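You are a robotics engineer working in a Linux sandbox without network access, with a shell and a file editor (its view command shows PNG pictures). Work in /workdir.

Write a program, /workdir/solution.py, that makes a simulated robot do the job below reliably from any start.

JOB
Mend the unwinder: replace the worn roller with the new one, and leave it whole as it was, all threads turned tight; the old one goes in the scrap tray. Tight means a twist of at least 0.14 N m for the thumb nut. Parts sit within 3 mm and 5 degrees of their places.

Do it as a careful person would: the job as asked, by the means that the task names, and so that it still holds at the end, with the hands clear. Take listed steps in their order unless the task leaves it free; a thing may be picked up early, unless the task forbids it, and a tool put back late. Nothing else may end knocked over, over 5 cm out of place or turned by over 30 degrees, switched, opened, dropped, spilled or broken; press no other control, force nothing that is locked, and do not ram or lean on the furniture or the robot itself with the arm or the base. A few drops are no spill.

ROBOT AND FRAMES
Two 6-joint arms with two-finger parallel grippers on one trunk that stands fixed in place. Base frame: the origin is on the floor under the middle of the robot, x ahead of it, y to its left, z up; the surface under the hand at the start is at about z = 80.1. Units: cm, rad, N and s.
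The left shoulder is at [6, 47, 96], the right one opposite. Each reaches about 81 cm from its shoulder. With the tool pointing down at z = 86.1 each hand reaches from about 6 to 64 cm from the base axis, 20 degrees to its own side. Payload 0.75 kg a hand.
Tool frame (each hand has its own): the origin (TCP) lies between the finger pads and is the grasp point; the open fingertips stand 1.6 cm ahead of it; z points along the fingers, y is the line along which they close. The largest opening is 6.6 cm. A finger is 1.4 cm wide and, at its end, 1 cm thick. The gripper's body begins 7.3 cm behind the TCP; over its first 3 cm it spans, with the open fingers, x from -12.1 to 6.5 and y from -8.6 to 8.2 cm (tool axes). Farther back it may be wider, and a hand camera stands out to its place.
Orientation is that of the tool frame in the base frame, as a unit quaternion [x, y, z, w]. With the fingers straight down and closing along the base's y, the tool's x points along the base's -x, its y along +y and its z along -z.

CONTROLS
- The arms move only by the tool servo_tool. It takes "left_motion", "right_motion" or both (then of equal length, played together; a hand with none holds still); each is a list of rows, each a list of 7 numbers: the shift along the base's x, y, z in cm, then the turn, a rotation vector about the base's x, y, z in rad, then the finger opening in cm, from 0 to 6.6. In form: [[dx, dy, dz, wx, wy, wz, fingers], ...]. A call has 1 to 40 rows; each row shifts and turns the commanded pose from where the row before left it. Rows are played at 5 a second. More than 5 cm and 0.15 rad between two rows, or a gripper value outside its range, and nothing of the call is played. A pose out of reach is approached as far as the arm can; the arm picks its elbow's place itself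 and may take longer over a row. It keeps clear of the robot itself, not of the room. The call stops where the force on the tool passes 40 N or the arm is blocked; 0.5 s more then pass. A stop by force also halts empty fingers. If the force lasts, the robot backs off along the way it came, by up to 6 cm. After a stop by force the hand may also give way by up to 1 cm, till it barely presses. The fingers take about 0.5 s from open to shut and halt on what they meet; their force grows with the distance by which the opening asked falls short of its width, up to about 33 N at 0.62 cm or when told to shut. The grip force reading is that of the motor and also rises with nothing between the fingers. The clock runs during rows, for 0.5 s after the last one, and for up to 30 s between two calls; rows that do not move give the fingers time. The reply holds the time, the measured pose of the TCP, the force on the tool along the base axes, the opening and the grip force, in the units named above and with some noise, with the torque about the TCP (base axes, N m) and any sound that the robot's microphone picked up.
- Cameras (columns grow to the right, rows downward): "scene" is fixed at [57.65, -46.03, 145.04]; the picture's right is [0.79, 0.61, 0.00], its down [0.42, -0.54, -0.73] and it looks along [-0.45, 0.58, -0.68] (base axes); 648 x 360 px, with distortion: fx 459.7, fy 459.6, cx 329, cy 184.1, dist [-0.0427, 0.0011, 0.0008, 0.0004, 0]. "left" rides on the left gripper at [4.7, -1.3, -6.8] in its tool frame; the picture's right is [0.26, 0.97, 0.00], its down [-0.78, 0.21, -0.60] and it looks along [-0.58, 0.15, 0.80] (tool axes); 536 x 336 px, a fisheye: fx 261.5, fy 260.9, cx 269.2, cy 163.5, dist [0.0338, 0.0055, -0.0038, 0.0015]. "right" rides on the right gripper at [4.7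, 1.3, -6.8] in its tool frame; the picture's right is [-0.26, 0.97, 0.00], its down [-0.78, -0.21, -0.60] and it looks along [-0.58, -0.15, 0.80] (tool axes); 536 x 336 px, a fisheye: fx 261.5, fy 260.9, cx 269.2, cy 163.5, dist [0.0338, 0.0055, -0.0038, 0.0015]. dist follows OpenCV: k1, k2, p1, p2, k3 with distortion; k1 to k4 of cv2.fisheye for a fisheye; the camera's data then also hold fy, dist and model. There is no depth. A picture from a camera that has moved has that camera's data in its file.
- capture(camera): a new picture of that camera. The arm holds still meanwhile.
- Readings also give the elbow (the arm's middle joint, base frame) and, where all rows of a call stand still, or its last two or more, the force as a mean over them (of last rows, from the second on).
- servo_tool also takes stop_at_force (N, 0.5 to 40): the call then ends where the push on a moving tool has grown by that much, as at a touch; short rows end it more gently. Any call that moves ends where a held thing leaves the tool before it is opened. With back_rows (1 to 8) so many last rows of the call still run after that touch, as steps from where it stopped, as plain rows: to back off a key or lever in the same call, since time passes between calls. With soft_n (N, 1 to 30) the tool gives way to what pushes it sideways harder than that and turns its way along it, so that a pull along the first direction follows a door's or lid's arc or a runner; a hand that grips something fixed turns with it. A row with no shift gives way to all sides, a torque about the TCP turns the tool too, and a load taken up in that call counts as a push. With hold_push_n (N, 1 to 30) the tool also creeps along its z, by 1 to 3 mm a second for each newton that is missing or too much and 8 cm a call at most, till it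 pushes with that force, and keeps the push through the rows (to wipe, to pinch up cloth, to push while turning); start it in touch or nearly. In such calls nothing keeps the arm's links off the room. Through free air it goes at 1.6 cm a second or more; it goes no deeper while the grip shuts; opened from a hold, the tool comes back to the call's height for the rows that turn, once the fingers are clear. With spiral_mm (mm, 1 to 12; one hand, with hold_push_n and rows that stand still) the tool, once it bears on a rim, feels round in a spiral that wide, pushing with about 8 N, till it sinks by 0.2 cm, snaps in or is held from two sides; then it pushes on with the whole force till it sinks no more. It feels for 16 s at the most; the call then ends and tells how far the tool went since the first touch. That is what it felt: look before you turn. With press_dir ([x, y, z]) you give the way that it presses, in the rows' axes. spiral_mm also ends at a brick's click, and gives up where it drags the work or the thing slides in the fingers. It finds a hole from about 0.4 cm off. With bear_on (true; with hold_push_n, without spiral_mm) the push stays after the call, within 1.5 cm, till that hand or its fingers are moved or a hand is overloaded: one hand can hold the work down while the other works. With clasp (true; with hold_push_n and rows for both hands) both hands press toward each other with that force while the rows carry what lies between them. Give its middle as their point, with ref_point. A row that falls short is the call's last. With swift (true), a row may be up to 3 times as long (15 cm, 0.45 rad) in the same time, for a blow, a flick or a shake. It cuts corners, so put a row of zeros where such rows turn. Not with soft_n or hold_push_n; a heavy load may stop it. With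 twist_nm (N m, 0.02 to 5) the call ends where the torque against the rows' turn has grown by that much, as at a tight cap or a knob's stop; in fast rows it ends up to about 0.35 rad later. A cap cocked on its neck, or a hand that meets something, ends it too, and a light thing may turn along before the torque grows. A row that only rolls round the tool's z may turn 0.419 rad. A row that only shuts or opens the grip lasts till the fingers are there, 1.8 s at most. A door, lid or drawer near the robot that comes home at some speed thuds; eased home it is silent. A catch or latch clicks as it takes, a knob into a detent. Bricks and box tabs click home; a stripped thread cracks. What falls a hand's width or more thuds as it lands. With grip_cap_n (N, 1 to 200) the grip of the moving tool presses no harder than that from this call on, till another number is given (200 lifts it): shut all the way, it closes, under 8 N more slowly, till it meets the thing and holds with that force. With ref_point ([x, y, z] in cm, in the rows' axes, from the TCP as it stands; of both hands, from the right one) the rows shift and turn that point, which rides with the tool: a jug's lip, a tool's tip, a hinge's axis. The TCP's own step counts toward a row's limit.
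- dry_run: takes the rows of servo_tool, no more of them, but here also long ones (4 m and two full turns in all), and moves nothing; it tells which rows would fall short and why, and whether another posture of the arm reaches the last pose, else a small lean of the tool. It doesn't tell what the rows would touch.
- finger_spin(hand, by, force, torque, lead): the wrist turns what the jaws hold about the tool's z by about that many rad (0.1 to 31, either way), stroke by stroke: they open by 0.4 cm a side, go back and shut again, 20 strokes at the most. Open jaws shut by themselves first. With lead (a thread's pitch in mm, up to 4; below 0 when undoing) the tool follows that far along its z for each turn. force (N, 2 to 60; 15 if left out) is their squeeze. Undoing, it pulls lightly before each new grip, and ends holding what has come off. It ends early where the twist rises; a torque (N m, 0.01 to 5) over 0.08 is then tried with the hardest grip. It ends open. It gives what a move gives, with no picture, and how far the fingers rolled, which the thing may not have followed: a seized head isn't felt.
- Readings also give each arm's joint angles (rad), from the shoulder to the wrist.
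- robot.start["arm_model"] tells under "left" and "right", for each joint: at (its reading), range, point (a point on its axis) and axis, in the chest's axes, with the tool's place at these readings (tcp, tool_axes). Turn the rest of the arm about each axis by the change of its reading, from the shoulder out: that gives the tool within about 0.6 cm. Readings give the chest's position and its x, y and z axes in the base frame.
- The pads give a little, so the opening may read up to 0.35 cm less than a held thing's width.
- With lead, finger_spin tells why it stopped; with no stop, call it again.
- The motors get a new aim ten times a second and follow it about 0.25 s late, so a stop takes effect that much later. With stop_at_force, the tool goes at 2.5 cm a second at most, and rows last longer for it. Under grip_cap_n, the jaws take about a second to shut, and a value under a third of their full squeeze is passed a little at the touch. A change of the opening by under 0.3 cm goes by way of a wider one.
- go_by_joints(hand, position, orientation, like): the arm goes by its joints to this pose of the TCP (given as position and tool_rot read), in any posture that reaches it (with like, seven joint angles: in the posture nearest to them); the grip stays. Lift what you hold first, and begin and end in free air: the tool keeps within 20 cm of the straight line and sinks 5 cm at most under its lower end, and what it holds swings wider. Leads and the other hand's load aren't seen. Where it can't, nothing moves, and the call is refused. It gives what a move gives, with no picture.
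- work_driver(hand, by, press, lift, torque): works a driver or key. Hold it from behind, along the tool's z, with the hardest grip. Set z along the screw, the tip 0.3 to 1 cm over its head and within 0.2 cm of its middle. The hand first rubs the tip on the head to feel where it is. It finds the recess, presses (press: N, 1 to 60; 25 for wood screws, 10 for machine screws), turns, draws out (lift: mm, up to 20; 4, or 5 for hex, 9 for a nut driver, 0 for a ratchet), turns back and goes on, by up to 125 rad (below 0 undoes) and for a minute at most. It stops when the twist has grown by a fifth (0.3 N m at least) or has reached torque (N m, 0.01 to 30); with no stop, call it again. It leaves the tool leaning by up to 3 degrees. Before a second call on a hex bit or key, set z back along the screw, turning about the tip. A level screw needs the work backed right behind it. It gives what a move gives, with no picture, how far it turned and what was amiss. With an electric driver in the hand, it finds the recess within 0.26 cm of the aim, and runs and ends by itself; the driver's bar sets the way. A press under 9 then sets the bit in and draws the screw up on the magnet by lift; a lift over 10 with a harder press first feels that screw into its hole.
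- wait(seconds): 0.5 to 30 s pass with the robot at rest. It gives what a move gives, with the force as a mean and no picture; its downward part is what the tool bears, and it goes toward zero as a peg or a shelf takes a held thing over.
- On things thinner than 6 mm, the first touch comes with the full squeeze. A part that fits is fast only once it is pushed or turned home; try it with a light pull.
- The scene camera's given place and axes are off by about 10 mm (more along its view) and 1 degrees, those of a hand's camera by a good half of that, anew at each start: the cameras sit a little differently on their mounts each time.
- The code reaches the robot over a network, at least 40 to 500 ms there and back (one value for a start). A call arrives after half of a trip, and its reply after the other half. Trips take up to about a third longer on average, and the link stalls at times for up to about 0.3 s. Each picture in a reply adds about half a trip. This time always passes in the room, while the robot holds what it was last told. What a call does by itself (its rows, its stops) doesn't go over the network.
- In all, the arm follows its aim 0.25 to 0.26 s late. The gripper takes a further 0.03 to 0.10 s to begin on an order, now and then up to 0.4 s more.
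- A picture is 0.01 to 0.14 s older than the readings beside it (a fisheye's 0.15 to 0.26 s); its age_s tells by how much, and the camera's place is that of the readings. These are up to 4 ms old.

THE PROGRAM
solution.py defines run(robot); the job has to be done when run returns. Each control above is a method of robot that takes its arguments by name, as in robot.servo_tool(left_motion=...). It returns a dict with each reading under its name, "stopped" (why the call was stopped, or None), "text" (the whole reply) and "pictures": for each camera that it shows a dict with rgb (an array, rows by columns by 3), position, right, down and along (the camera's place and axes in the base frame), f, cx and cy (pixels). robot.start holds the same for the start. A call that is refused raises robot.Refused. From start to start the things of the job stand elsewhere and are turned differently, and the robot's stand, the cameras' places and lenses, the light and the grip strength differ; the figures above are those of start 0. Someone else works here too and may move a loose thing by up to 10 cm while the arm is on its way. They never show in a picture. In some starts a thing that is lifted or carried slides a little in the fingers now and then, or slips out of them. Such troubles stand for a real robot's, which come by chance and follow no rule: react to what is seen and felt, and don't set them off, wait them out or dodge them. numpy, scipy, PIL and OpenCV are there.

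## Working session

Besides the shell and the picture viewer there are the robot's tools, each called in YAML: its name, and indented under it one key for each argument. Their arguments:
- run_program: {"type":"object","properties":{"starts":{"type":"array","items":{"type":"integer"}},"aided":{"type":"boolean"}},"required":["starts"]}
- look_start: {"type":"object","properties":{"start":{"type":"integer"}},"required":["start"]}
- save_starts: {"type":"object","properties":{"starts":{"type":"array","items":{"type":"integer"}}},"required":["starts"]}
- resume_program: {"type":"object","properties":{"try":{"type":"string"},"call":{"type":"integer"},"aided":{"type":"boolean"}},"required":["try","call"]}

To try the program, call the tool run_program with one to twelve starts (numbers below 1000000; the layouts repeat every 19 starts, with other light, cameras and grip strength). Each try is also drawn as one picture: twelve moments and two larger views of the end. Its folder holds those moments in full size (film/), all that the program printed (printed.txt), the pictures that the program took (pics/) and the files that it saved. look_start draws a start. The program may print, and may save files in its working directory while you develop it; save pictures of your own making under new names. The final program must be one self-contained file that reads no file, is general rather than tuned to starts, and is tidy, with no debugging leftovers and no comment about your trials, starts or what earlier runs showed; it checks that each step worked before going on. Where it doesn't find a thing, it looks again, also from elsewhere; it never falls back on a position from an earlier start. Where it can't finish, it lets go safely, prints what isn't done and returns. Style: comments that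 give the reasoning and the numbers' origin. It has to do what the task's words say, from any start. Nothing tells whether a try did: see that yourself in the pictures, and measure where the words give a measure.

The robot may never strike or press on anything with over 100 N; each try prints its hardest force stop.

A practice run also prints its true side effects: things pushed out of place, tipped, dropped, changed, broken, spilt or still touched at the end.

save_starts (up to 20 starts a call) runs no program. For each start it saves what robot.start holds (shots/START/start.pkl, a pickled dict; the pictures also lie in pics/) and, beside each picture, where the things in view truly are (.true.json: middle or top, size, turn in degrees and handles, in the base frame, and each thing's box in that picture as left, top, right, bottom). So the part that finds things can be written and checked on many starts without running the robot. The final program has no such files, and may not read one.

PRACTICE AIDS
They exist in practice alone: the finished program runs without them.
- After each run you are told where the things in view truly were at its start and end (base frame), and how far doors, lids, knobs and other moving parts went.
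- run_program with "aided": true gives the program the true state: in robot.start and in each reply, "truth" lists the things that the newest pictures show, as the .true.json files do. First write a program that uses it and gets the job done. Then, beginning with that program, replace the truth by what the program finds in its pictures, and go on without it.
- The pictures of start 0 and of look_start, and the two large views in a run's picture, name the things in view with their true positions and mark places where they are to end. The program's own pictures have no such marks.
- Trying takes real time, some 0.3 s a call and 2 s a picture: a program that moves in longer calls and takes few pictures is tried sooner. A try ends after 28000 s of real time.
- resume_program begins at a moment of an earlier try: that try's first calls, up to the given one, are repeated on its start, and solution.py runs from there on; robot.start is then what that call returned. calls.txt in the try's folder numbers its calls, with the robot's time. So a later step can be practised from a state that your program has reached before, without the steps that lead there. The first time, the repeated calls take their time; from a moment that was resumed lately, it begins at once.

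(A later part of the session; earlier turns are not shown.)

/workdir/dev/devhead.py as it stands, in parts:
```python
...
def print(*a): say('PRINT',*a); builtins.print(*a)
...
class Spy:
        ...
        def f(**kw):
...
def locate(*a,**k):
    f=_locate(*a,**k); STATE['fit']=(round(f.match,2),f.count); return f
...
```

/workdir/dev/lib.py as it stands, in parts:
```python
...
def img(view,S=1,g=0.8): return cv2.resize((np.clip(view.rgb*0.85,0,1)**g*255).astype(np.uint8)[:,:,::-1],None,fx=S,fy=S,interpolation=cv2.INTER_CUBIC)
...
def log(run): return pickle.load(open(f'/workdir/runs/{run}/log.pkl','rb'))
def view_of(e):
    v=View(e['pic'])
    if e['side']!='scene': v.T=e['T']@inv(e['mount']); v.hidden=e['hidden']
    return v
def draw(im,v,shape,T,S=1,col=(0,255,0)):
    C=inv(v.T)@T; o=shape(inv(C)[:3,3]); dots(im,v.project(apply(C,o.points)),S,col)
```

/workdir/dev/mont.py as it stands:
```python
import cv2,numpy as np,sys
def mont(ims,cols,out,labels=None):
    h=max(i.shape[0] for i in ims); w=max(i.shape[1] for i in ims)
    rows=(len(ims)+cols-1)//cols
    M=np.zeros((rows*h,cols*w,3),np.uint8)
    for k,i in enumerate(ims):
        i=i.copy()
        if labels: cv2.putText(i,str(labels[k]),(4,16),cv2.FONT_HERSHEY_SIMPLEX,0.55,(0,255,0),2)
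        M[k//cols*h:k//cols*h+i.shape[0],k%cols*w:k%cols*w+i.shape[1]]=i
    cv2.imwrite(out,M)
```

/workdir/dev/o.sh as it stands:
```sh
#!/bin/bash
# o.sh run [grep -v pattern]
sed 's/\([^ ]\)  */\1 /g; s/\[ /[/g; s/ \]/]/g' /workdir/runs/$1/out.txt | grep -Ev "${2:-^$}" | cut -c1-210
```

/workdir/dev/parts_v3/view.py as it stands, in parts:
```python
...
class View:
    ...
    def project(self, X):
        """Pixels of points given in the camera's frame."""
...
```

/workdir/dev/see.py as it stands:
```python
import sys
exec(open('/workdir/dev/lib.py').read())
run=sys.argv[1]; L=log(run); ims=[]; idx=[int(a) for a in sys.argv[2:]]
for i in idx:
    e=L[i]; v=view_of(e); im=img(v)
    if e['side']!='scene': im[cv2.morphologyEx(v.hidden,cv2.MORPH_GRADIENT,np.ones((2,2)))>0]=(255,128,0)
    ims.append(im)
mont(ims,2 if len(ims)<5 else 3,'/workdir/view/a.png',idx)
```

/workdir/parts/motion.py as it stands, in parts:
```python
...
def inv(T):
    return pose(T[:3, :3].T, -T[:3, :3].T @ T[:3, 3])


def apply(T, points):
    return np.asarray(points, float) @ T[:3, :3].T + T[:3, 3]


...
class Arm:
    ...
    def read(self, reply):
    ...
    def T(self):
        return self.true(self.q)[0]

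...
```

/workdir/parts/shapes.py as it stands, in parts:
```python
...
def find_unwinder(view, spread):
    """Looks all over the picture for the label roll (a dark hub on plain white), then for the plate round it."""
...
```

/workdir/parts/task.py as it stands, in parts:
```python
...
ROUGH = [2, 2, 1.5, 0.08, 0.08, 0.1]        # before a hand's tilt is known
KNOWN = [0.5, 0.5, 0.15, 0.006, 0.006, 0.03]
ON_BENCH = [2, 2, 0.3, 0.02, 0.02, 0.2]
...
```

run_program:
  starts: [87,88,89,90,91,92,93,94,95,96]
  aided: true

```text
start 87: the program ran to its end; ended at 357 s after 198 calls; force stops 0; side effects: roller worn was dropped, not set down; picture: runs/022_start87/film.png
truly, at the start (base frame, cm): new roller middle [23.1, -6.3, 82.0], turned 100.0 degrees; thumb nut middle [29.2, 1.7, 86.8], turned -90.0 degrees; worn roller middle [29.2, 1.7, 84.0], turned -90.0 degrees; scrap tray top [33.7, -9.5, 80.4], turned 71.0 degrees; scrap tray middle [33.7, -9.5, 81.2], turned 71.0 degrees; unwinder middle [31.0, 6.5, 83.7], turned -90.0 degrees; reagent reservoir middle [52.0, -8.5, 81.5], turned -94.0 degrees; read button middle [48.2, 4.8, 81.4], slid to -0.0 (shut 0.0, open 0.4); wash bottle middle [63.5, -12.4, 90.5], turned 110.0 degrees; shaker speed dial middle [67.4, -4.6, 86.1], turned to 0.0 degrees (shut 0.0, open 300.0); shaker power switch middle [67.4, 6.8, 86.1], turned to 0.0 degrees (shut 0.0, open 60.0)
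truly, at the end (base frame, cm): new roller middle [24.4, -14.3, 82.0], turned 89.0 degrees; thumb nut middle [28.2, 20.2, 80.7], turned 94.0 degrees; worn roller middle [29.3, -2.7, 82.0], turned -98.0 degrees; scrap tray top [33.7, -9.5, 80.4], turned 71.0 degrees; scrap tray middle [33.7, -9.5, 81.2], turned 71.0 degrees; unwinder middle [31.0, 6.5, 83.7], turned -90.0 degrees; reagent reservoir middle [52.0, -8.5, 81.5], turned -94.0 degrees; read button middle [48.2, 4.8, 81.4], slid to -0.0 (shut 0.0, open 0.4); well plate lid middle [52.0, 38.8, 81.7], turned -93.0 degrees; six-well plate middle [52.0, 38.8, 81.0], turned -93.0 degrees; labeller power switch middle [52.8, 49.9, 83.9], turned to 60.0 degrees (shut 0.0, open 60.0); wash bottle middle [63.5, -12.4, 90.5], turned 110.0 degrees
truly, parts that move: read button slides from 0 (shut) to 4 (open) mm: -0 at the start, -0 to -0 on the way, -0 at the end; shaker speed dial turns from 0 (shut) to 300 (open) degrees: 0 at the start, 0 to 0 on the way, 0 at the end; shaker power switch turns from 0 (shut) to 60 (open) degrees: 0 at the start, 0 to 0 on the way, 0 at the end; labeller power switch turns from 0 (shut) to 60 (open) degrees: 60 at the start, 60 to 60 on the way, 60 at the end

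start 88: the program ran to its end; ended at 472 s after 204 calls; force stops 0; side effects: none; picture: runs/022_start88/film.png
truly, at the start (base frame, cm): new roller middle [57.8, 11.2, 82.0], turned -165.0 degrees; thumb nut middle [44.2, 6.7, 86.8], turned -90.0 degrees; worn roller middle [44.2, 6.7, 84.0], turned -90.0 degrees; scrap tray top [44.9, -6.1, 80.4], turned -47.0 degrees; scrap tray middle [44.9, -6.1, 81.2], turned -47.0 degrees; unwinder middle [46.0, 11.5, 83.7], turned -90.0 degrees; read button middle [63.2, 9.8, 81.4], slid to -0.0 (shut 0.0, open 0.4); well plate lid middle [67.0, 43.8, 81.7], turned -93.0 degrees; six-well plate middle [67.0, 43.8, 81.0], turned -93.0 degrees; reagent reservoir middle [67.0, -3.5, 81.5], turned -94.0 degrees; labeller power switch middle [67.8, 54.9, 83.9], turned to 60.0 degrees (shut 0.0, open 60.0); twelve-well plate middle [81.8, 34.0, 81.0], turned -89.0 degrees
truly, at the end (base frame, cm): new roller middle [54.5, 10.4, 82.0], turned -167.0 degrees; thumb nut middle [42.5, 24.7, 80.7], turned 117.0 degrees; worn roller middle [44.0, 6.8, 84.0], turned -91.0 degrees; scrap tray top [44.9, -6.1, 80.4], turned -47.0 degrees; unwinder middle [45.9, 11.5, 83.7], turned -91.0 degrees; read button middle [63.2, 9.8, 81.4], slid to -0.0 (shut 0.0, open 0.4); scrap tray middle [44.9, -6.1, 81.2], turned -47.0 degrees; reagent reservoir middle [67.0, -3.5, 81.5], turned -94.0 degrees; shaker power switch middle [82.4, 11.8, 86.1], turned to 0.0 degrees (shut 0.0, open 60.0); wash bottle middle [78.5, -7.4, 90.5], turned 110.0 degrees; shaker speed dial middle [82.4, 0.4, 86.1], turned to 0.0 degrees (shut 0.0, open 300.0); lab beaker middle [84.5, 21.5, 84.7], turned -90.0 degrees; well plate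 lid middle [67.0, 43.8, 81.7], turned -93.0 degrees; six-well plate middle [67.0, 43.8, 81.0], turned -93.0 degrees; plate shaker middle [88.5, 6.0, 82.6], turned -90.0 degrees; twelve-well plate middle [81.8, 34.0, 81.0], turned -89.0 degrees
truly, parts that move: read button slides from 0 (shut) to 4 (open) mm: -0 at the start, -0 to -0 on the way, -0 at the end; labeller power switch turns from 0 (shut) to 60 (open) degrees: 60 at the start, 60 to 60 on the way, 60 at the end; shaker power switch turns from 0 (shut) to 60 (open) degrees: 0 at the start, 0 to 0 on the way, 0 at the end; shaker speed dial turns from 0 (shut) to 300 (open) degrees: 0 at the start, 0 to 0 on the way, 0 at the end; shaker platform turns from 0 (shut) to 360 (open) degrees: 0 at the start, 0 to 0 on the way, 0 at the end; shaker eccentric turns from 0 (shut) to 360 (open) degrees: -0 at the start, -0 to -0 on the way, -0 at the end

start 89: the program ran to its end; ended at 408 s after 217 calls; force stops 0; side effects: none; picture: runs/022_start89/film.png
truly, at the start (base frame, cm): new roller middle [24.8, -10.1, 82.0], turned -14.0 degrees; thumb nut middle [29.2, 1.7, 86.8], turned -90.0 degrees; worn roller middle [29.2, 1.7, 84.0], turned -90.0 degrees; scrap tray top [38.0, -9.0, 80.4], turned -90.0 degrees; scrap tray middle [38.0, -9.0, 81.2], turned -90.0 degrees; unwinder middle [31.0, 6.5, 83.7], turned -90.0 degrees; reagent reservoir middle [52.0, -8.5, 81.5], turned -94.0 degrees; wash bottle middle [63.5, -12.4, 90.5], turned 110.0 degrees; read button middle [48.2, 4.8, 81.4], slid to -0.0 (shut 0.0, open 0.4); shaker speed dial middle [67.4, -4.6, 86.1], turned to 0.0 degrees (shut 0.0, open 300.0); shaker power switch middle [67.4, 6.8, 86.1], turned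 to 0.0 degrees (shut 0.0, open 60.0)
truly, at the end (base frame, cm): new roller middle [24.6, -10.0, 82.0], turned -13.0 degrees; thumb nut middle [27.7, 6.3, 82.3], turned 112.0 degrees; worn roller middle [38.4, -8.8, 82.4], turned -105.0 degrees; scrap tray top [38.1, -8.9, 80.4], turned -90.0 degrees; scrap tray middle [38.1, -8.9, 81.2], turned -90.0 degrees; unwinder middle [31.0, 6.5, 83.7], turned -90.0 degrees; reagent reservoir middle [52.0, -8.5, 81.5], turned -94.0 degrees; read button middle [48.2, 4.8, 81.4], slid to -0.0 (shut 0.0, open 0.4); well plate lid middle [52.0, 38.8, 81.7], turned -93.0 degrees; six-well plate middle [52.0, 38.8, 81.0], turned -93.0 degrees; labeller power switch middle [52.8, 49.9, 83.9], turned to 60.0 degrees (shut 0.0, open 60.0); wash bottle middle [63.5, -12.4, 90.5], turned 110.0 degrees
truly, parts that move: read button slides from 0 (shut) to 4 (open) mm: -0 at the start, -0 to -0 on the way, -0 at the end; shaker speed dial turns from 0 (shut) to 300 (open) degrees: 0 at the start, 0 to 0 on the way, 0 at the end; shaker power switch turns from 0 (shut) to 60 (open) degrees: 0 at the start, 0 to 0 on the way, 0 at the end; labeller power switch turns from 0 (shut) to 60 (open) degrees: 60 at the start, 60 to 60 on the way, 60 at the end; shaker platform turns from 0 (shut) to 360 (open) degrees: 0 at the start, 0 to 0 on the way, 0 at the end

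start 90: the program ran to its end; ended at 84 s after 34 calls; force stops 0; side effects: none; picture: runs/022_start90/film.png
truly, at the start (base frame, cm): new roller middle [35.4, 0.2, 82.0], turned 19.0 degrees; thumb nut middle [39.2, 11.7, 86.8], turned -90.0 degrees; worn roller middle [39.2, 11.7, 84.0], turned -90.0 degrees; scrap tray top [48.0, 1.0, 80.4], turned -90.0 degrees; unwinder middle [41.0, 16.5, 83.7], turned -90.0 degrees; scrap tray middle [48.0, 1.0, 81.2], turned -90.0 degrees; read button middle [58.2, 14.8, 81.4], slid to -0.0 (shut 0.0, open 0.4); reagent reservoir middle [62.0, 1.5, 81.5], turned -94.0 degrees
truly, at the end (base frame, cm): new roller middle [35.4, 0.2, 82.0], turned 19.0 degrees; thumb nut middle [39.2, 11.7, 86.8], turned -90.0 degrees; worn roller middle [39.2, 11.7, 84.0], turned -90.0 degrees; scrap tray top [48.0, 1.0, 80.4], turned -90.0 degrees; unwinder middle [41.0, 16.5, 83.7], turned -90.0 degrees; scrap tray middle [48.0, 1.0, 81.2], turned -90.0 degrees; read button middle [58.2, 14.8, 81.4], slid to -0.0 (shut 0.0, open 0.4); reagent reservoir middle [62.0, 1.5, 81.5], turned -94.0 degrees; wash bottle middle [73.5, -2.4, 90.5], turned 110.0 degrees; shaker power switch middle [77.4, 16.8, 86.1], turned to 0.0 degrees (shut 0.0, open 60.0); lab beaker middle [79.5, 26.5, 84.7], turned -90.0 degrees; plate shaker middle [83.5, 11.0, 82.6], turned -90.0 degrees; well plate lid middle [62.0, 48.8, 81.7], turned -93.0 degrees
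truly, parts that move: read button slides from 0 (shut) to 4 (open) mm: -0 at the start, -0 to -0 on the way, -0 at the end; shaker power switch turns from 0 (shut) to 60 (open) degrees: 0 at the start, 0 to 0 on the way, 0 at the end; shaker speed dial turns from 0 (shut) to 300 (open) degrees: 0 at the start, 0 to 0 on the way, 0 at the end

start 91: the program ran to its end; ended at 721 s after 360 calls; force stops 0; side effects: roller worn was dropped, not set down; picture: runs/022_start91/film.png
truly, at the start (base frame, cm): new roller middle [34.6, -17.4, 82.0], turned -62.0 degrees; thumb nut middle [34.2, -3.3, 86.8], turned -90.0 degrees; worn roller middle [34.2, -3.3, 84.0], turned -90.0 degrees; scrap tray top [43.0, -14.0, 80.4], turned -90.0 degrees; unwinder middle [36.0, 1.5, 83.7], turned -90.0 degrees; read button middle [53.2, -0.2, 81.4], slid to -0.0 (shut 0.0, open 0.4); scrap tray middle [43.0, -14.0, 81.2], turned -90.0 degrees; reagent reservoir middle [57.0, -13.5, 81.5], turned -94.0 degrees; shaker power switch middle [72.4, 1.8, 86.1], turned to 0.0 degrees (shut 0.0, open 60.0); well plate lid middle [57.0, 33.8, 81.7], turned -93.0 degrees; wash bottle middle [68.5, -17.4, 90.5], turned 110.0 degrees; six-well plate middle [57.0, 33.8, 81.0], turned -93.0 degrees; shaker speed dial middle [72.4, -9.6, 86.1], turned to 0.0 degrees (shut 0.0, open 300.0); lab beaker middle [74.5, 11.5, 84.7], turned -90.0 degrees
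truly, at the end (base frame, cm): new roller middle [32.7, -14.0, 82.0], turned -65.0 degrees; thumb nut middle [30.7, -11.3, 80.7], turned 108.0 degrees; worn roller middle [34.0, -19.4, 81.5], turned 77.0 degrees; scrap tray top [43.2, -14.2, 80.4], turned -90.0 degrees; scrap tray middle [43.2, -14.2, 81.2], turned -90.0 degrees; unwinder middle [35.9, 1.4, 83.7], turned -90.0 degrees; read button middle [53.2, -0.2, 81.4], slid to -0.0 (shut 0.0, open 0.4); reagent reservoir middle [57.0, -13.5, 81.5], turned -94.0 degrees; wash bottle middle [68.5, -17.4, 90.5], turned 110.0 degrees; well plate lid middle [57.0, 33.8, 81.7], turned -93.0 degrees; six-well plate middle [57.0, 33.8, 81.0], turned -93.0 degrees; labeller power switch middle [57.8, 44.9, 83.9], turned to 60.0 degrees (shut 0.0, open 60.0); shaker speed dial middle [72.4, -9.6, 86.1], turned to 0.0 degrees (shut 0.0, open 300.0)
truly, parts that move: read button slides from 0 (shut) to 4 (open) mm: -0 at the start, -0 to -0 on the way, -0 at the end; shaker power switch turns from 0 (shut) to 60 (open) degrees: 0 at the start, 0 to 0 on the way, 0 at the end; shaker speed dial turns from 0 (shut) to 300 (open) degrees: 0 at the start, 0 to 0 on the way, 0 at the end; labeller power switch turns from 0 (shut) to 60 (open) degrees: 60 at the start, 60 to 60 on the way, 60 at the end; shaker platform turns from 0 (shut) to 360 (open) degrees: 0 at the start, 0 to 0 on the way, 0 at the end

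start 92: the program ran to its end; ended at 446 s after 271 calls; force stops 0; side effects: roller new on the floor; picture: runs/022_start92/film.png
truly, at the start (base frame, cm): new roller middle [39.7, -15.3, 82.0], turned -109.0 degrees; thumb nut middle [44.2, -3.3, 86.8], turned -90.0 degrees; worn roller middle [44.2, -3.3, 84.0], turned -90.0 degrees; scrap tray top [53.0, -14.0, 80.4], turned -90.0 degrees; unwinder middle [46.0, 1.5, 83.7], turned -90.0 degrees; read button middle [63.2, -0.2, 81.4], slid to -0.0 (shut 0.0, open 0.4); scrap tray middle [53.0, -14.0, 81.2], turned -90.0 degrees
truly, at the end (base frame, cm): new roller middle [36.6, -37.2, 2.0], turned 174.0 degrees; thumb nut middle [43.9, 13.0, 81.4], turned 51.0 degrees; worn roller middle [53.3, -14.2, 82.4], turned 80.0 degrees; scrap tray top [53.3, -13.7, 80.4], turned -90.0 degrees; scrap tray middle [53.3, -13.7, 81.2], turned -90.0 degrees; unwinder middle [45.7, 1.2, 83.7], turned -92.0 degrees
truly, parts that move: read button slides from 0 (shut) to 4 (open) mm: -0 at the start, -0 to -0 on the way, -0 at the end; shaker power switch turns from 0 (shut) to 60 (open) degrees: 0 at the start, 0 to 0 on the way, 0 at the end; shaker speed dial turns from 0 (shut) to 300 (open) degrees: 0 at the start, 0 to 0 on the way, 0 at the end; labeller power switch turns from 0 (shut) to 60 (open) degrees: 60 at the start, 60 to 60 on the way, 60 at the end; shaker platform turns from 0 (shut) to 360 (open) degrees: 0 at the start, 0 to 0 on the way, 0 at the end

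start 93: the program ran to its end; ended at 499 s after 236 calls; force stops 0; side effects: none; picture: runs/022_start93/film.png
truly, at the start (base frame, cm): new roller middle [35.8, -5.0, 82.0], turned 71.0 degrees; thumb nut middle [39.2, 1.7, 86.8], turned -90.0 degrees; worn roller middle [39.2, 1.7, 84.0], turned -90.0 degrees; scrap tray top [48.0, -9.0, 80.4], turned -90.0 degrees; unwinder middle [41.0, 6.5, 83.7], turned -90.0 degrees; scrap tray middle [48.0, -9.0, 81.2], turned -90.0 degrees; read button middle [58.2, 4.8, 81.4], slid to -0.0 (shut 0.0, open 0.4); reagent reservoir middle [62.0, -8.5, 81.5], turned -94.0 degrees; wash bottle middle [73.5, -12.4, 90.5], turned 110.0 degrees; well plate lid middle [62.0, 38.8, 81.7], turned -93.0 degrees; six-well plate middle [62.0, 38.8, 81.0], turned -93.0 degrees
truly, at the end (base frame, cm): new roller middle [35.9, -5.1, 82.0], turned 70.0 degrees; thumb nut middle [36.1, 19.5, 80.7], turned 124.0 degrees; worn roller middle [47.8, -9.5, 82.4], turned -114.0 degrees; scrap tray top [48.1, -8.9, 80.4], turned -90.0 degrees; scrap tray middle [48.1, -8.9, 81.2], turned -90.0 degrees; unwinder middle [40.9, 6.5, 83.7], turned -90.0 degrees; read button middle [58.2, 4.8, 81.4], slid to -0.0 (shut 0.0, open 0.4); reagent reservoir middle [62.0, -8.5, 81.5], turned -94.0 degrees; wash bottle middle [73.5, -12.4, 90.5], turned 110.0 degrees; well plate lid middle [62.0, 38.8, 81.7], turned -93.0 degrees; six-well plate middle [62.0, 38.8, 81.0], turned -93.0 degrees
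truly, parts that move: read button slides from 0 (shut) to 4 (open) mm: -0 at the start, -0 to -0 on the way, -0 at the end; shaker power switch turns from 0 (shut) to 60 (open) degrees: 0 at the start, 0 to 0 on the way, 0 at the end; shaker speed dial turns from 0 (shut) to 300 (open) degrees: 0 at the start, 0 to 0 on the way, 0 at the end; labeller power switch turns from 0 (shut) to 60 (open) degrees: 60 at the start, 60 to 60 on the way, 60 at the end; shaker platform turns from 0 (shut) to 360 (open) degrees: 0 at the start, 0 to 0 on the way, 0 at the end

start 94: the program ran to its end; ended at 560 s after 249 calls; force stops 0; side effects: none; picture: runs/022_start94/film.png
truly, at the start (base frame, cm): new roller middle [43.3, -5.2, 82.0], turned -91.0 degrees; thumb nut middle [44.2, 6.7, 86.8], turned -90.0 degrees; worn roller middle [44.2, 6.7, 84.0], turned -90.0 degrees; scrap tray top [53.0, -4.0, 80.4], turned -90.0 degrees; unwinder middle [46.0, 11.5, 83.7], turned -90.0 degrees; scrap tray middle [53.0, -4.0, 81.2], turned -90.0 degrees; read button middle [63.2, 9.8, 81.4], slid to -0.0 (shut 0.0, open 0.4); reagent reservoir middle [67.0, -3.5, 81.5], turned -94.0 degrees
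truly, at the end (base frame, cm): new roller middle [41.1, -2.3, 82.0], turned -87.0 degrees; thumb nut middle [41.0, 24.8, 80.7], turned 115.0 degrees; worn roller middle [53.0, -3.9, 82.4], turned -102.0 degrees; scrap tray top [53.3, -3.7, 80.4], turned -90.0 degrees; scrap tray middle [53.3, -3.7, 81.2], turned -90.0 degrees; unwinder middle [45.7, 11.3, 83.7], turned -91.0 degrees; read button middle [63.2, 9.8, 81.4], slid to -0.0 (shut 0.0, open 0.4); reagent reservoir middle [67.0, -3.5, 81.5], turned -94.0 degrees; wash bottle middle [78.5, -7.4, 90.5], turned 110.0 degrees; shaker speed dial middle [82.4, 0.4, 86.1], turned to 0.0 degrees (shut 0.0, open 300.0)
truly, parts that move: read button slides from 0 (shut) to 4 (open) mm: -0 at the start, -0 to -0 on the way, -0 at the end; shaker power switch turns from 0 (shut) to 60 (open) degrees: 0 at the start, 0 to 0 on the way, 0 at the end; shaker speed dial turns from 0 (shut) to 300 (open) degrees: 0 at the start, 0 to 0 on the way, 0 at the end; labeller power switch turns from 0 (shut) to 60 (open) degrees: 60 at the start, 60 to 60 on the way, 60 at the end; shaker platform turns from 0 (shut) to 360 (open) degrees: 0 at the start, 0 to 0 on the way, 0 at the end; shaker eccentric turns from 0 (shut) to 360 (open) degrees: -0 at the start, -0 to -0 on the way, -0 at the end

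start 95: the program ran to its end; ended at 451 s after 206 calls; force stops 0; side effects: none; picture: runs/022_start95/film.png
truly, at the start (base frame, cm): new roller middle [42.0, 6.6, 82.0], turned -75.0 degrees; thumb nut middle [29.2, -3.3, 86.8], turned -90.0 degrees; worn roller middle [29.2, -3.3, 84.0], turned -90.0 degrees; scrap tray top [27.3, -14.3, 80.4], turned 93.0 degrees; unwinder middle [31.0, 1.5, 83.7], turned -90.0 degrees; read button middle [48.2, -0.2, 81.4], slid to -0.0 (shut 0.0, open 0.4); scrap tray middle [27.3, -14.3, 81.2], turned 93.0 degrees; reagent reservoir middle [52.0, -13.5, 81.5], turned -94.0 degrees; wash bottle middle [63.5, -17.4, 90.5], turned 110.0 degrees; well plate lid middle [52.0, 33.8, 81.7], turned -93.0 degrees; six-well plate middle [52.0, 33.8, 81.0], turned -93.0 degrees; shaker power switch middle [67.4, 1.8, 86.1], turned to 0.0 degrees (shut 0.0, open 60.0); shaker speed dial middle [67.4, -9.6, 86.1], turned to 0.0 degrees (shut 0.0, open 300.0); lab beaker middle [69.5, 11.5, 84.7], turned -90.0 degrees; twelve-well plate middle [66.8, 24.0, 81.0], turned -89.0 degrees
truly, at the end (base frame, cm): new roller middle [38.3, 13.4, 82.0], turned -76.0 degrees; thumb nut middle [30.2, -8.2, 81.4], turned 145.0 degrees; worn roller middle [27.4, -14.5, 82.4], turned -90.0 degrees; scrap tray top [27.4, -14.5, 80.4], turned 92.0 degrees; unwinder middle [31.0, 1.4, 83.7], turned -90.0 degrees; read button middle [48.2, -0.2, 81.4], slid to -0.0 (shut 0.0, open 0.4); scrap tray middle [27.4, -14.5, 81.2], turned 92.0 degrees; reagent reservoir middle [52.0, -13.5, 81.5], turned -94.0 degrees; well plate lid middle [52.0, 33.8, 81.7], turned -93.0 degrees; shaker power switch middle [67.4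, 1.8, 86.1], turned to 0.0 degrees (shut 0.0, open 60.0); six-well plate middle [52.0, 33.8, 81.0], turned -93.0 degrees; lab beaker middle [69.5, 11.5, 84.7], turned -90.0 degrees; labeller power switch middle [52.8, 44.9, 83.9], turned to 60.0 degrees (shut 0.0, open 60.0); wash bottle middle [63.5, -17.4, 90.5], turned 110.0 degrees; shaker speed dial middle [67.4, -9.6, 86.1], turned to 0.0 degrees (shut 0.0, open 300.0); twelve-well plate middle [66.8, 24.0, 81.0], turned -89.0 degrees
truly, parts that move: read button slides from 0 (shut) to 4 (open) mm: -0 at the start, -0 to -0 on the way, -0 at the end; shaker power switch turns from 0 (shut) to 60 (open) degrees: 0 at the start, 0 to 0 on the way, 0 at the end; shaker speed dial turns from 0 (shut) to 300 (open) degrees: 0 at the start, 0 to 0 on the way, 0 at the end; labeller power switch turns from 0 (shut) to 60 (open) degrees: 60 at the start, 60 to 60 on the way, 60 at the end; shaker platform turns from 0 (shut) to 360 (open) degrees: 0 at the start, 0 to 0 on the way, 0 at the end

start 96: the program ran to its end; ended at 413 s after 217 calls; force stops 0; side effects: roller worn was dropped, not set down; picture: runs/022_start96/film.png
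truly, at the start (base frame, cm): new roller middle [34.3, -10.1, 82.0], turned -140.0 degrees; thumb nut middle [39.2, -3.3, 86.8], turned -90.0 degrees; worn roller middle [39.2, -3.3, 84.0], turned -90.0 degrees; scrap tray top [45.8, -13.1, 80.4], turned -172.0 degrees; unwinder middle [41.0, 1.5, 83.7], turned -90.0 degrees; scrap tray middle [45.8, -13.1, 81.2], turned -172.0 degrees; read button middle [58.2, -0.2, 81.4], slid to -0.0 (shut 0.0, open 0.4); reagent reservoir middle [62.0, -13.5, 81.5], turned -94.0 degrees; wash bottle middle [73.5, -17.4, 90.5], turned 110.0 degrees; well plate lid middle [62.0, 33.8, 81.7], turned -93.0 degrees; six-well plate middle [62.0, 33.8, 81.0], turned -93.0 degrees
truly, at the end (base frame, cm): new roller middle [37.5, -5.6, 83.6], turned -140.0 degrees; thumb nut middle [37.8, 10.8, 80.7], turned 114.0 degrees; worn roller middle [41.0, -5.7, 83.6], turned -97.0 degrees; scrap tray top [45.8, -13.1, 80.4], turned -172.0 degrees; unwinder middle [40.8, 1.2, 83.7], turned -91.0 degrees; scrap tray middle [45.8, -13.1, 81.2], turned -172.0 degrees; read button middle [58.2, -0.2, 81.4], slid to -0.0 (shut 0.0, open 0.4); reagent reservoir middle [62.0, -13.5, 81.5], turned -94.0 degrees; wash bottle middle [73.5, -17.4, 90.5], turned 110.0 degrees; well plate lid middle [62.0, 33.8, 81.7], turned -93.0 degrees; shaker speed dial middle [77.4, -9.6, 86.1], turned to 0.0 degrees (shut 0.0, open 300.0); shaker power switch middle [77.4, 1.8, 86.1], turned to 0.0 degrees (shut 0.0, open 60.0); six-well plate middle [62.0, 33.8, 81.0], turned -93.0 degrees
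truly, parts that move: read button slides from 0 (shut) to 4 (open) mm: -0 at the start, -0 to -0 on the way, -0 at the end; shaker power switch turns from 0 (shut) to 60 (open) degrees: 0 at the start, 0 to 0 on the way, 0 at the end; shaker speed dial turns from 0 (shut) to 300 (open) degrees: 0 at the start, 0 to 0 on the way, 0 at the end; labeller power switch turns from 0 (shut) to 60 (open) degrees: 60 at the start, 60 to 60 on the way, 60 at the end; shaker platform turns from 0 (shut) to 360 (open) degrees: 0 at the start, 0 to 0 on the way, 0 at the end
```

```bash
cd /workdir; for d in runs/022_*; do echo "== $d"; dev/o.sh ${d#runs/} | grep -E 'DROP|RESULT|SURVEY|PRINT|survey|Error|Trouble|thud|sound' | cut -c1-150; done
```

```text
== runs/022_start87
      !! DROP ['nut', 0, 0.6860639724789926] row 7 of 15
PRINT the nut slipped out of the fingers
RESULT nut rel [-0.91 17.74 0.7] tilt 0 yaw 94.0 scene 19
SURVEY nut 20 21 ([28.2, 20.2, 80.7], 94.0, 0)
     !! DROP ['worn roller', 0, 0.9745594815025261] row 5 of 11
     !! call 156 heard: thud
PRINT the worn roller slipped out of the fingers
RESULT worn roller rel [0.3 -4.95 2.] tilt 0 yaw -98.0 scene 29
SURVEY worn roller 30 31 ([29.3, -2.7, 82.0], -98.0, 0)
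SURVEY worn roller 32 33 ([29.3, -2.7, 82.0], -98.0, 0)
PRINT the new roller isn't where it was
RESULT new roller rel [-4.6 -16.55 2.] tilt 0 yaw 89.0 scene 37
SURVEY new roller 38 39 ([24.4, -14.3, 82.0], 89.0, 0)
SURVEY new roller 40 41 ([24.4, -14.3, 82.0], 89.0, 0)
== runs/022_start88
      !! DROP ['nut', 0, 0.2812692522628021] row 3 of 15
PRINT the nut slipped out of the fingers
RESULT nut rel [-1.49 17.84 0.7] tilt 0 yaw 117.0 scene 20
SURVEY nut 21 22 ([42.5, 24.7, 80.7], 117.0, 0)
    !! DROP ['worn roller', 0, 0.896677137255826] row 10 of 17
PRINT the worn roller slipped out of the fingers
RESULT worn roller rel [0.05 -0.08 4.] tilt 0 yaw -91.0 scene 29
SURVEY worn roller 30 31 ([44.0, 6.8, 84.0], -91.0, 0)
SURVEY worn roller 33 34 ([44.0, 6.8, 84.0], -91.0, 0)
    !! DROP ['new roller', 0, 0.4229325621808382] row 5 of 17
    !! call 195 heard: thud
PRINT the new roller slipped out of the fingers
RESULT new roller rel [10.69 3.53 2.] tilt 0 yaw -167.0 scene 41
SURVEY new roller 42 43 ([54.5, 10.4, 82.0], -167.0, 0)
== runs/022_start89
      !! DROP ['nut', 0, 0.43042789011004157] row 6 of 19
PRINT the nut slipped out of the fingers
RESULT nut rel [-1.55 4.8 2.3] tilt 0 yaw 112.0 scene 19
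SURVEY nut 20 21 ([27.7, 6.3, 82.3], 112.0, 0)
SURVEY nut 23 24 ([27.7, 6.3, 82.3], 112.0, 0)
    !! DROP ['worn roller', 0, 0.04062025183458706] row 1 of 17
RESULT worn roller rel [9.22 -10.7 2.4] tilt 0 yaw -105.0 scene 34
SURVEY worn roller 35 36 ([38.4, -8.8, 82.4], -105.0, 0)
SURVEY worn roller 37 38 ([38.4, -8.8, 82.4], -105.0, 0)
    !! DROP ['new roller', 0, 0.802691915177567] row 12 of 20
PRINT the new roller slipped out of the fingers
RESULT new roller rel [-4.58 -11.9 2.] tilt 0 yaw -13.0 scene 44
SURVEY new roller 45 46 ([24.6, -10.0, 82.0], -13.0, 0)
SURVEY new roller 47 48 ([24.6, -10.0, 82.0], -13.0, 0)
== runs/022_start90
PRINT the nut isn't on the stud
RESULT nut rel [-0.72 0.23 6.8] tilt 0 yaw -90.0 scene 4
SURVEY nut 5 6 ([39.2, 11.7, 86.8], -90.0, 0)
SURVEY nut 8 9 ([39.2, 11.7, 86.8], -90.0, 0)
    raise Trouble("the nut isn't on the stud")
<run_path>.Trouble: the nut isn't on the stud
== runs/022_start91
      !! DROP ['nut', 0, 0.05709204882099406] row 1 of 12
PRINT the nut slipped out of the fingers
RESULT nut rel [-0.58 0.5 7.4] tilt 0 yaw 109.0 scene 19
SURVEY nut 21 22 ([34.1, -3.4, 87.4], 109.0, 0)
SURVEY nut 23 24 ([34.1, -3.4, 87.4], 109.0, 0)
     !! DROP ['worn roller', 0, 0.4804787194980341] row 3 of 12
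PRINT the worn roller slipped out of the fingers
RESULT worn roller rel [-0.52 -10.32 1.5] tilt 90 yaw -107.0 scene 44
SURVEY worn roller 45 46 ([34.2, -14.3, 81.5], -107.0, 90)
SURVEY worn roller 47 48 ([34.2, -14.3, 81.5], -107.0, 90)
    !! DROP ['new roller', 0, 0.5446833034046049] row 6 of 16
PRINT the new roller slipped out of the fingers
RESULT new roller rel [-2.02 -10.02 2.] tilt 0 yaw -65.0 scene 54
SURVEY new roller 55 56 ([32.7, -14.0, 82.0], -65.0, 0)
SURVEY new roller 57 58 ([32.7, -14.0, 82.0], -65.0, 0)
== runs/022_start92
      !! DROP ['nut', 0, 0.9448991004732884] row 13 of 19
      !! call 159 heard: thud
PRINT the nut slipped out of the fingers
RESULT nut rel [0.38 16.56 1.4] tilt 90 yaw 51.0 scene 21
SURVEY nut 22 23 ([43.9, 13.0, 81.4], 51.0, 90)
     !! DROP ['worn roller', 0, 0.03115892740560855] row 1 of 12
PRINT the worn roller slipped out of the fingers
RESULT worn roller rel [-0.11 0.56 4.] tilt 0 yaw 98.0 scene 30
SURVEY worn roller 31 32 ([43.7, -3.5, 84.0], 98.0, 0)
SURVEY worn roller 33 34 ([43.7, -3.5, 84.0], 98.0, 0)
    !! DROP ['new roller', 0, 0.7622071633060526] row 11 of 20
    !! call 268 heard: thud, thud, thud, thud
PRINT the new roller slipped out of the fingers
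RESULT new roller rel [-7.19 -33.12 -78.] tilt 180 yaw 174.0 scene 49
== runs/022_start93
       !! DROP ['nut', 0, 0.488972834569508] row 2 of 9
PRINT the nut slipped out of the fingers
RESULT nut rel [-3.11 17.77 0.7] tilt 0 yaw 124.0 scene 21
SURVEY nut 22 23 ([36.1, 19.5, 80.7], 124.0, 0)
    !! DROP ['worn roller', 0, 0.7021112467233316] row 8 of 17
PRINT the worn roller slipped out of the fingers
RESULT worn roller rel [0.17 0.12 4.] tilt 0 yaw -93.0 scene 31
SURVEY worn roller 32 33 ([39.1, 1.7, 84.0], -93.0, 0)
SURVEY worn roller 34 35 ([39.1, 1.7, 84.0], -93.0, 0)
    !! DROP ['new roller', 0, 0.12333402804019777] row 1 of 11
    !! call 220 heard: thud
PRINT the new roller slipped out of the fingers
RESULT new roller rel [-3.09 -6.79 2.] tilt 0 yaw 70.0 scene 50
SURVEY new roller 51 52 ([35.9, -5.1, 82.0], 70.0, 0)
SURVEY new roller 53 54 ([35.9, -5.1, 82.0], 70.0, 0)
== runs/022_start94
      !! DROP ['nut', 0, 0.2641128550024977] row 3 of 15
PRINT the nut slipped out of the fingers
RESULT nut rel [-3.23 17.83 0.7] tilt 0 yaw 115.0 scene 20
SURVEY nut 21 22 ([41.0, 24.8, 80.7], 115.0, 0)
     !! DROP ['worn roller', 0, 0.003206358147508692] row 1 of 14
PRINT the worn roller slipped out of the fingers
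RESULT worn roller rel [0.38 -0.25 4.] tilt 0 yaw -90.0 scene 30
SURVEY worn roller 31 32 ([44.0, 6.7, 84.0], -90.0, 0)
SURVEY worn roller 33 34 ([44.0, 6.7, 84.0], -90.0, 0)
    !! DROP ['new roller', 0, 0.030240318441175806] row 1 of 20
PRINT the right hand doesn't see the unwinder
RESULT new roller rel [-2.69 -9.24 2.] tilt 0 yaw -87.0 scene 54
SURVEY new roller 55 56 ([41.1, -2.3, 82.0], -87.0, 0)
SURVEY new roller 57 58 ([41.1, -2.3, 82.0], -87.0, 0)
== runs/022_start95
      !! DROP ['nut', 0, 0.2212259522811464] row 2 of 14
PRINT the nut slipped out of the fingers
RESULT nut rel [0.79 -4.78 1.4] tilt 90 yaw 141.0 scene 19
SURVEY nut 21 22 ([30.1, -8.4, 81.4], 141.0, 90)
SURVEY nut 23 24 ([30.1, -8.4, 81.4], 141.0, 90)
     !! DROP ['worn roller', 0, 0.02087082526723205] row 1 of 13
PRINT the worn roller slipped out of the fingers
RESULT worn roller rel [-0.11 0.3 4.] tilt 0 yaw -85.0 scene 31
SURVEY worn roller 32 33 ([29.2, -3.3, 84.0], -85.0, 0)
SURVEY worn roller 34 35 ([29.2, -3.3, 84.0], -85.0, 0)
PRINT the new roller isn't where it was
RESULT new roller rel [9. 17.02 2.] tilt 0 yaw -76.0 scene 48
SURVEY new roller 49 50 ([38.3, 13.4, 82.0], -76.0, 0)
SURVEY new roller 51 52 ([38.3, 13.4, 82.0], -76.0, 0)
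== runs/022_start96
      !! DROP ['nut', 0, 0.7645439111577851] row 11 of 20
PRINT the nut slipped out of the fingers
RESULT nut rel [-1.08 14.04 0.7] tilt 0 yaw 114.0 scene 21
SURVEY nut 22 23 ([37.8, 10.8, 80.7], 114.0, 0)
SURVEY nut 24 25 ([37.8, 10.8, 80.7], 114.0, 0)
     !! DROP ['worn roller', 0, 0.9401683542212631] row 4 of 10
     !! call 166 heard: thud
PRINT the worn roller slipped out of the fingers
RESULT worn roller rel [1.68 -1.02 3.6] tilt 0 yaw -97.0 scene 32
SURVEY worn roller 33 34 ([41.0, -5.7, 83.6], -97.0, 0)
SURVEY worn roller 35 36 ([41.0, -5.7, 83.6], -97.0, 0)
    !! DROP ['new roller', 0, 0.9813843123242306] row 5 of 11
PRINT the new roller slipped out of the fingers
RESULT new roller rel [-1.82 -0.92 3.6] tilt 0 yaw -140.0 scene 42
SURVEY new roller 43 44 ([37.5, -5.6, 83.6], -140.0, 0)
SURVEY new roller 45 46 ([37.5, -5.6, 83.6], -140.0, 0)
```

```bash
cd /workdir; dev/o.sh 022_start90 | head -30; dev/o.sh 022_start94 | grep -B14 -A3 "doesn't see"; python3 dev/see.py 022_start90 1 2 3 11
```

```text
> nut_off n 0 t 0
 > visit n 0 t 0
  sight 1 n 6 l (0.66, 113) [40.26 11.38] tilt [3.5 1.] lift -0.02 tcp [1.32 3.79 17.] st 52.2 
  sight 2 n 9 l (0.68, 110) [39.92 11.47] tilt [3.2 1.] lift -0.11 tcp [0.08 -0.23 12.36] st 51.7 
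 > undo n 9 t 22.9
  sight 3 n 10 l (0.73, 110) [39.77 11.49] tilt [3.1 1.] lift -0.1 tcp [0.23 -0.25 12.37] st 51.7 
   on_spindle nut None (0.21, 66) ([39.2, 11.7, 86.8], -90.0, 0)
PRINT the nut isn't on the stud
RESULT nut rel [-0.72 0.23 6.8] tilt 0 yaw -90.0 scene 4
SURVEY nut 5 6 ([39.2, 11.7, 86.8], -90.0, 0)
sight 7 n 23 r (0.64, 172) [39.94 11.47] tilt [-0.4 1.7] lift 0.35 tcp [-5.2 -4.21 17.39] st 57.2 
SURVEY nut 8 9 ([39.2, 11.7, 86.8], -90.0, 0)
> nut_off n 29 t 69.2
 > visit n 29 t 69.2
  sight 10 n 33 l (0.74, 116) [39.7 11.53] tilt [3.1 0.9] lift -0.13 tcp [-0.12 -0.25 12.46] st 51.5 
 > undo n 33 t 83.3
  sight 11 n 34 l (0.74, 116) [39.67 11.53] tilt [3. 0.9] lift -0.12 tcp [-0.09 -0.25 12.47] st 51.5 
   on_spindle nut None (0.23, 66) ([39.2, 11.7, 86.8], -90.0, 0)
Traceback (most recent call last):
  File "solution.py", line 1532, in run
    try: main(Spy(robot))
         ~~~~^^^^^^^^^^^^
  File "solution.py", line 1557, in main
    if truth('thumb nut')['centre'][2]>86: job.nut_off()
                                           ~~~~~~~~~~~^^
  File "solution.py", line 1481, in g
    try: r=f(self,*a,**k)
           ~^^^^^^^^^^^^^
  File "solution.py", line 1369, in nut_off
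    height = self.undo()
> pick_up new roller [43.79 6.94 87.35] n 199 t 435.2
 > spot new roller n 199 t 435.2
  spotted 45 r [42.84 -4.97 83.81] ([43.3, -5.2, 82.0], -91.0, 0)
 grip new roller 2.85
 look 48 grasp [-0.68 -0. -1.28] lean 0.44 fit (1.0, 60) true ([43.3, -5.1, 82.0], -90.0, 0)
    !! DROP ['new roller', 0, 0.030240318441175806] row 1 of 20
> put_on 6.0 n 214 t 471.2
 look 49 grasp [-0.47 0. -0.86] lean 0.443 fit (1.0, 60) true ([44.0, 6.4, 90.6], -85.0, 1)
PRINT the right hand doesn't see the unwinder
> free_spot n 218 t 480.2
 look 50 grasp [-0.48 -0. -0.84] lean 0.444 fit (1.0, 60) true ([34.6, 6.7, 96.2], -84.0, 0)
 sight 50 n 221 r (0.85, 41) [43.88 6.99] tilt [-2.2 -0.6] lift -0.94 tcp [-9.48 -0.31 16.55] st 55.3 foot [-9.32 -0.21 13.51]
```

View /workdir/view/a.png

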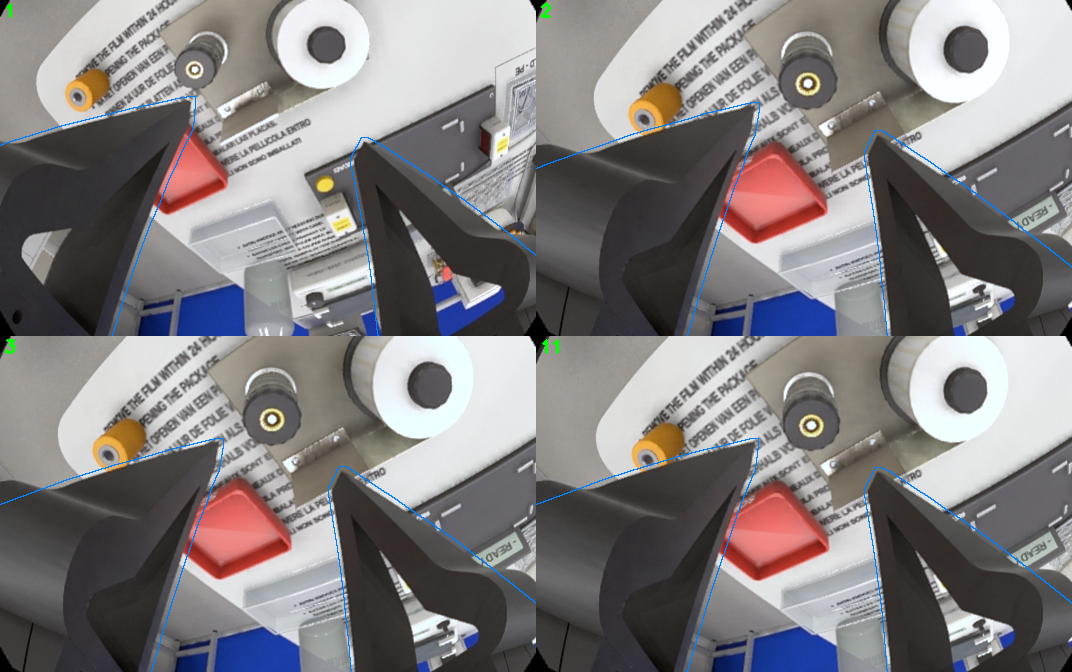

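```bash
cd /workdir; cat > dev/t4.py <<'E'
import sys,re
exec(open('/workdir/dev/lib.py').read())
ims=[]
L=log('022_start90'); v=view_of(L[0]); f=find_unwinder(v,ON_BENCH); print(f.match,f.count,f.T[:3,3],np.degrees(np.arctan2(f.T[1,0],f.T[0,0])))
im=img(v,3); draw(im,v,unwinder_outline,f.T,3); c=(v.project(apply(inv(v.T),f.T[:3,3]+[2,5,2]))*3).astype(int); ims.append(im[c[1]-168:c[1]+168,c[0]-268:c[0]+268])
for run,i in (('022_start90',2),('022_start94',49),('021_start75',33)):
    e=log(run)[i]; v=view_of(e); im=img(v); draw(im,v,unwinder_outline,e['unw']); im[cv2.morphologyEx(v.hidden,cv2.MORPH_GRADIENT,np.ones((2,2)))>0]=(255,128,0); ims.append(im)
    g=find_unwinder(v,ROUGH); print(g and (g.match,g.count))
    g=locate(v,unwinder_outline,[e['unw']],(.6,.6,0),KNOWN); print(g.match,g.count)
mont(ims,2,'/workdir/view/a.png',range(4))
E
export OMP_NUM_THREADS=1; python3 dev/t4.py; cat runs/02[012]_*/out.txt | grep -oE 'sight [0-9]+ n [0-9]+ . \([0-9.]+, [0-9]+' | sed 's/.*(//' | awk -F, '{h[int($1*20)]++; c[int($2/20)]++} END{for(i=10;i<=20;i++)printf "%.2f:%d ",i/20,h[i]; print ""; for(i=0;i<=10;i++)printf "%d:%d ",i*20,c[i]}'
```

```text
0.6395348837209303 172 [43.11  9.81 79.79] 10.764584272058366
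(0.9345794392523364, 107)
0.6818181818181818 110
None
1.0 29
0.50:0 0.55:0 0.60:1 0.65:7 0.70:37 0.75:72 0.80:91 0.85:80 0.90:515 0.95:349 1.00:1 
0:0 20:0 40:1 60:26 80:174 100:455 120:369 140:88 160:40 180:0 200:0 Traceback (most recent call last):
  File "/workdir/dev/t4.py", line 7, in <module>
    e=log(run)[i]; v=view_of(e); im=img(v); draw(im,v,unwinder_outline,e['unw']); im[cv2.morphologyEx(v.hidden,cv2.MORPH_GRADIENT,np.ones((2,2)))>0]=(255,128,0); ims.append(im)
                                                                       ~^^^^^^^
KeyError: 'unw'
```

View /workdir/view/a.png

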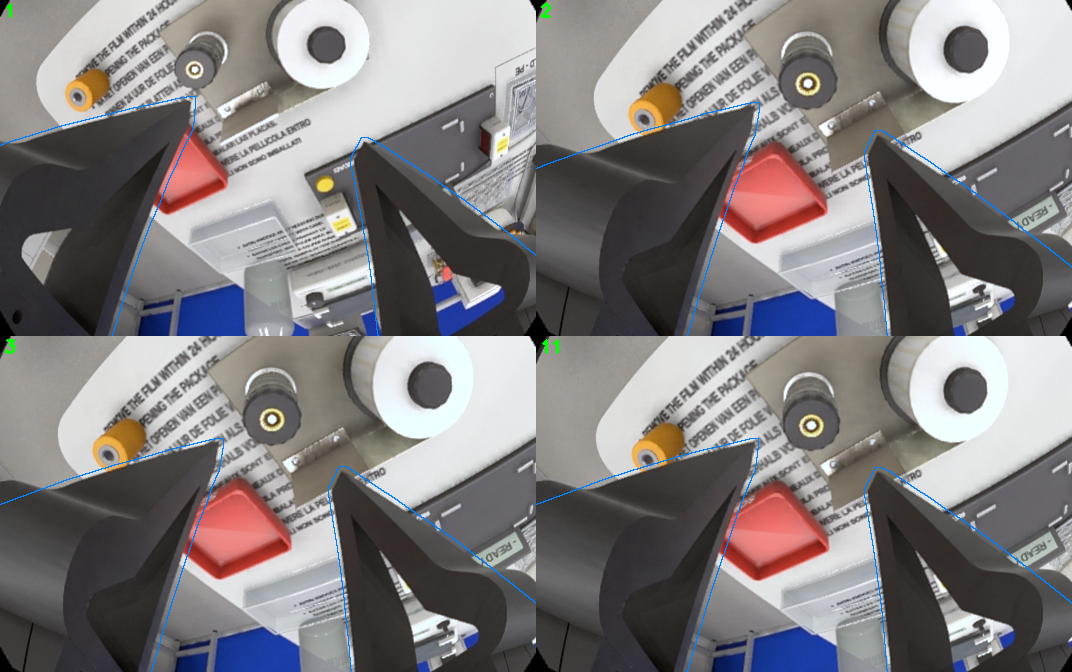

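```bash
cd /workdir; dev/o.sh 021_start75 | grep -A14 '> put_on 6' | cut -c1-170; sed -i "s/('021_start75',33)/('021_start75',int(sys.argv[1]))/" dev/t4.py; n=$(dev/o.sh 021_start75 | grep -A14 '> put_on 6' | grep sight | sed -n 2p | awk '{print $2}'); export OMP_NUM_THREADS=1; python3 dev/t4.py $n;  grep -hE 'sight [0-9]+ n [0-9]+ . \([0-9.]+, [0-9]{2}\)' runs/02[12]_*/out.txt | awk '{gsub(/[(),]/,""); if($7<75) print $6,$7,($0~/foot/)}' | sort | uniq -c | tr '\n' ';'
```

```text
 > put_on 6.0 n 185 t 352.3
  look 38 grasp [-0.58 0.03 -1.46] lean 0.379 fit (1.0, 60) true ([44.1, 6.8, 91.6], -83.0, 1)
  sight 38 n 188 l (0.97, 67) [44.22 6.74] tilt [-1.3 -1.3] lift 0.2 tcp [0.02 0.11 11.99] st 50.8 foot [0.05 0.17 9.56]
  settle calls 9 miss [0. 0.05 0.03] [-0.06 -0.1 0.07]
  look 39 grasp [-0.57 0.03 -1.46] lean 0.378 fit (0.98, 61) true ([44.1, 6.6, 89.8], -83.0, 1)
  sight 39 n 198 l (0.97, 72) [44.19 6.77] tilt [-1. -1.4] lift 0.17 tcp [0.01 -0.09 10.18] st 50.2 foot [0.04 -0.05 7.75]
  look 40 grasp [-0.57 0.02 -1.47] lean 0.375 fit (1.0, 60) true ([44.1, 6.7, 86.9], -83.0, 0)
  sight 40 n 200 l (0.94, 79) [44.19 6.79] tilt [-0.9 -1.3] lift 0.19 tcp [0.03 -0.04 7.31] st 49.5 foot [0.05 -0.01 4.89]
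 > visit left n 204 t 384.0
  sight 41 n 207 l (0.93, 133) [44.36 6.91] tilt [-1.5 -1.5] lift 0.04 tcp [-0.78 -0.28 12.32] st 58.0 
  on_spindle new roller 5.86 (1.0, 78) ([44.2, 6.7, 84.0], -83.0, 0)
> nut_on n 207 t 387.8
 > visit left n 207 t 387.8
  sight 42 n 210 l (0.94, 133) [44.35 6.87] tilt [-1.7 -1.5] lift 0.04 tcp [-0.65 -0.2 12.3] st 58.1 
  on_spindle nut None (0.21, 66) ([43.3, 24.9, 80.7], 112.0, 0)
0.6395348837209303 172 [43.11  9.81 79.79] 10.764584272058366
(0.9345794392523364, 107)
0.6818181818181818 110
None
1.0 29
(0.6941176470588235, 85)
0.9722222222222222 72
      1 0.84 68 1;      1 0.84 73 0;      1 0.85 41 1;      1 0.86 73 1;      1 0.89 70 0;      1 0.95 74 0;      1 0.96 69 0;      1 0.97 67 1;      1 0.97 72 1;
```

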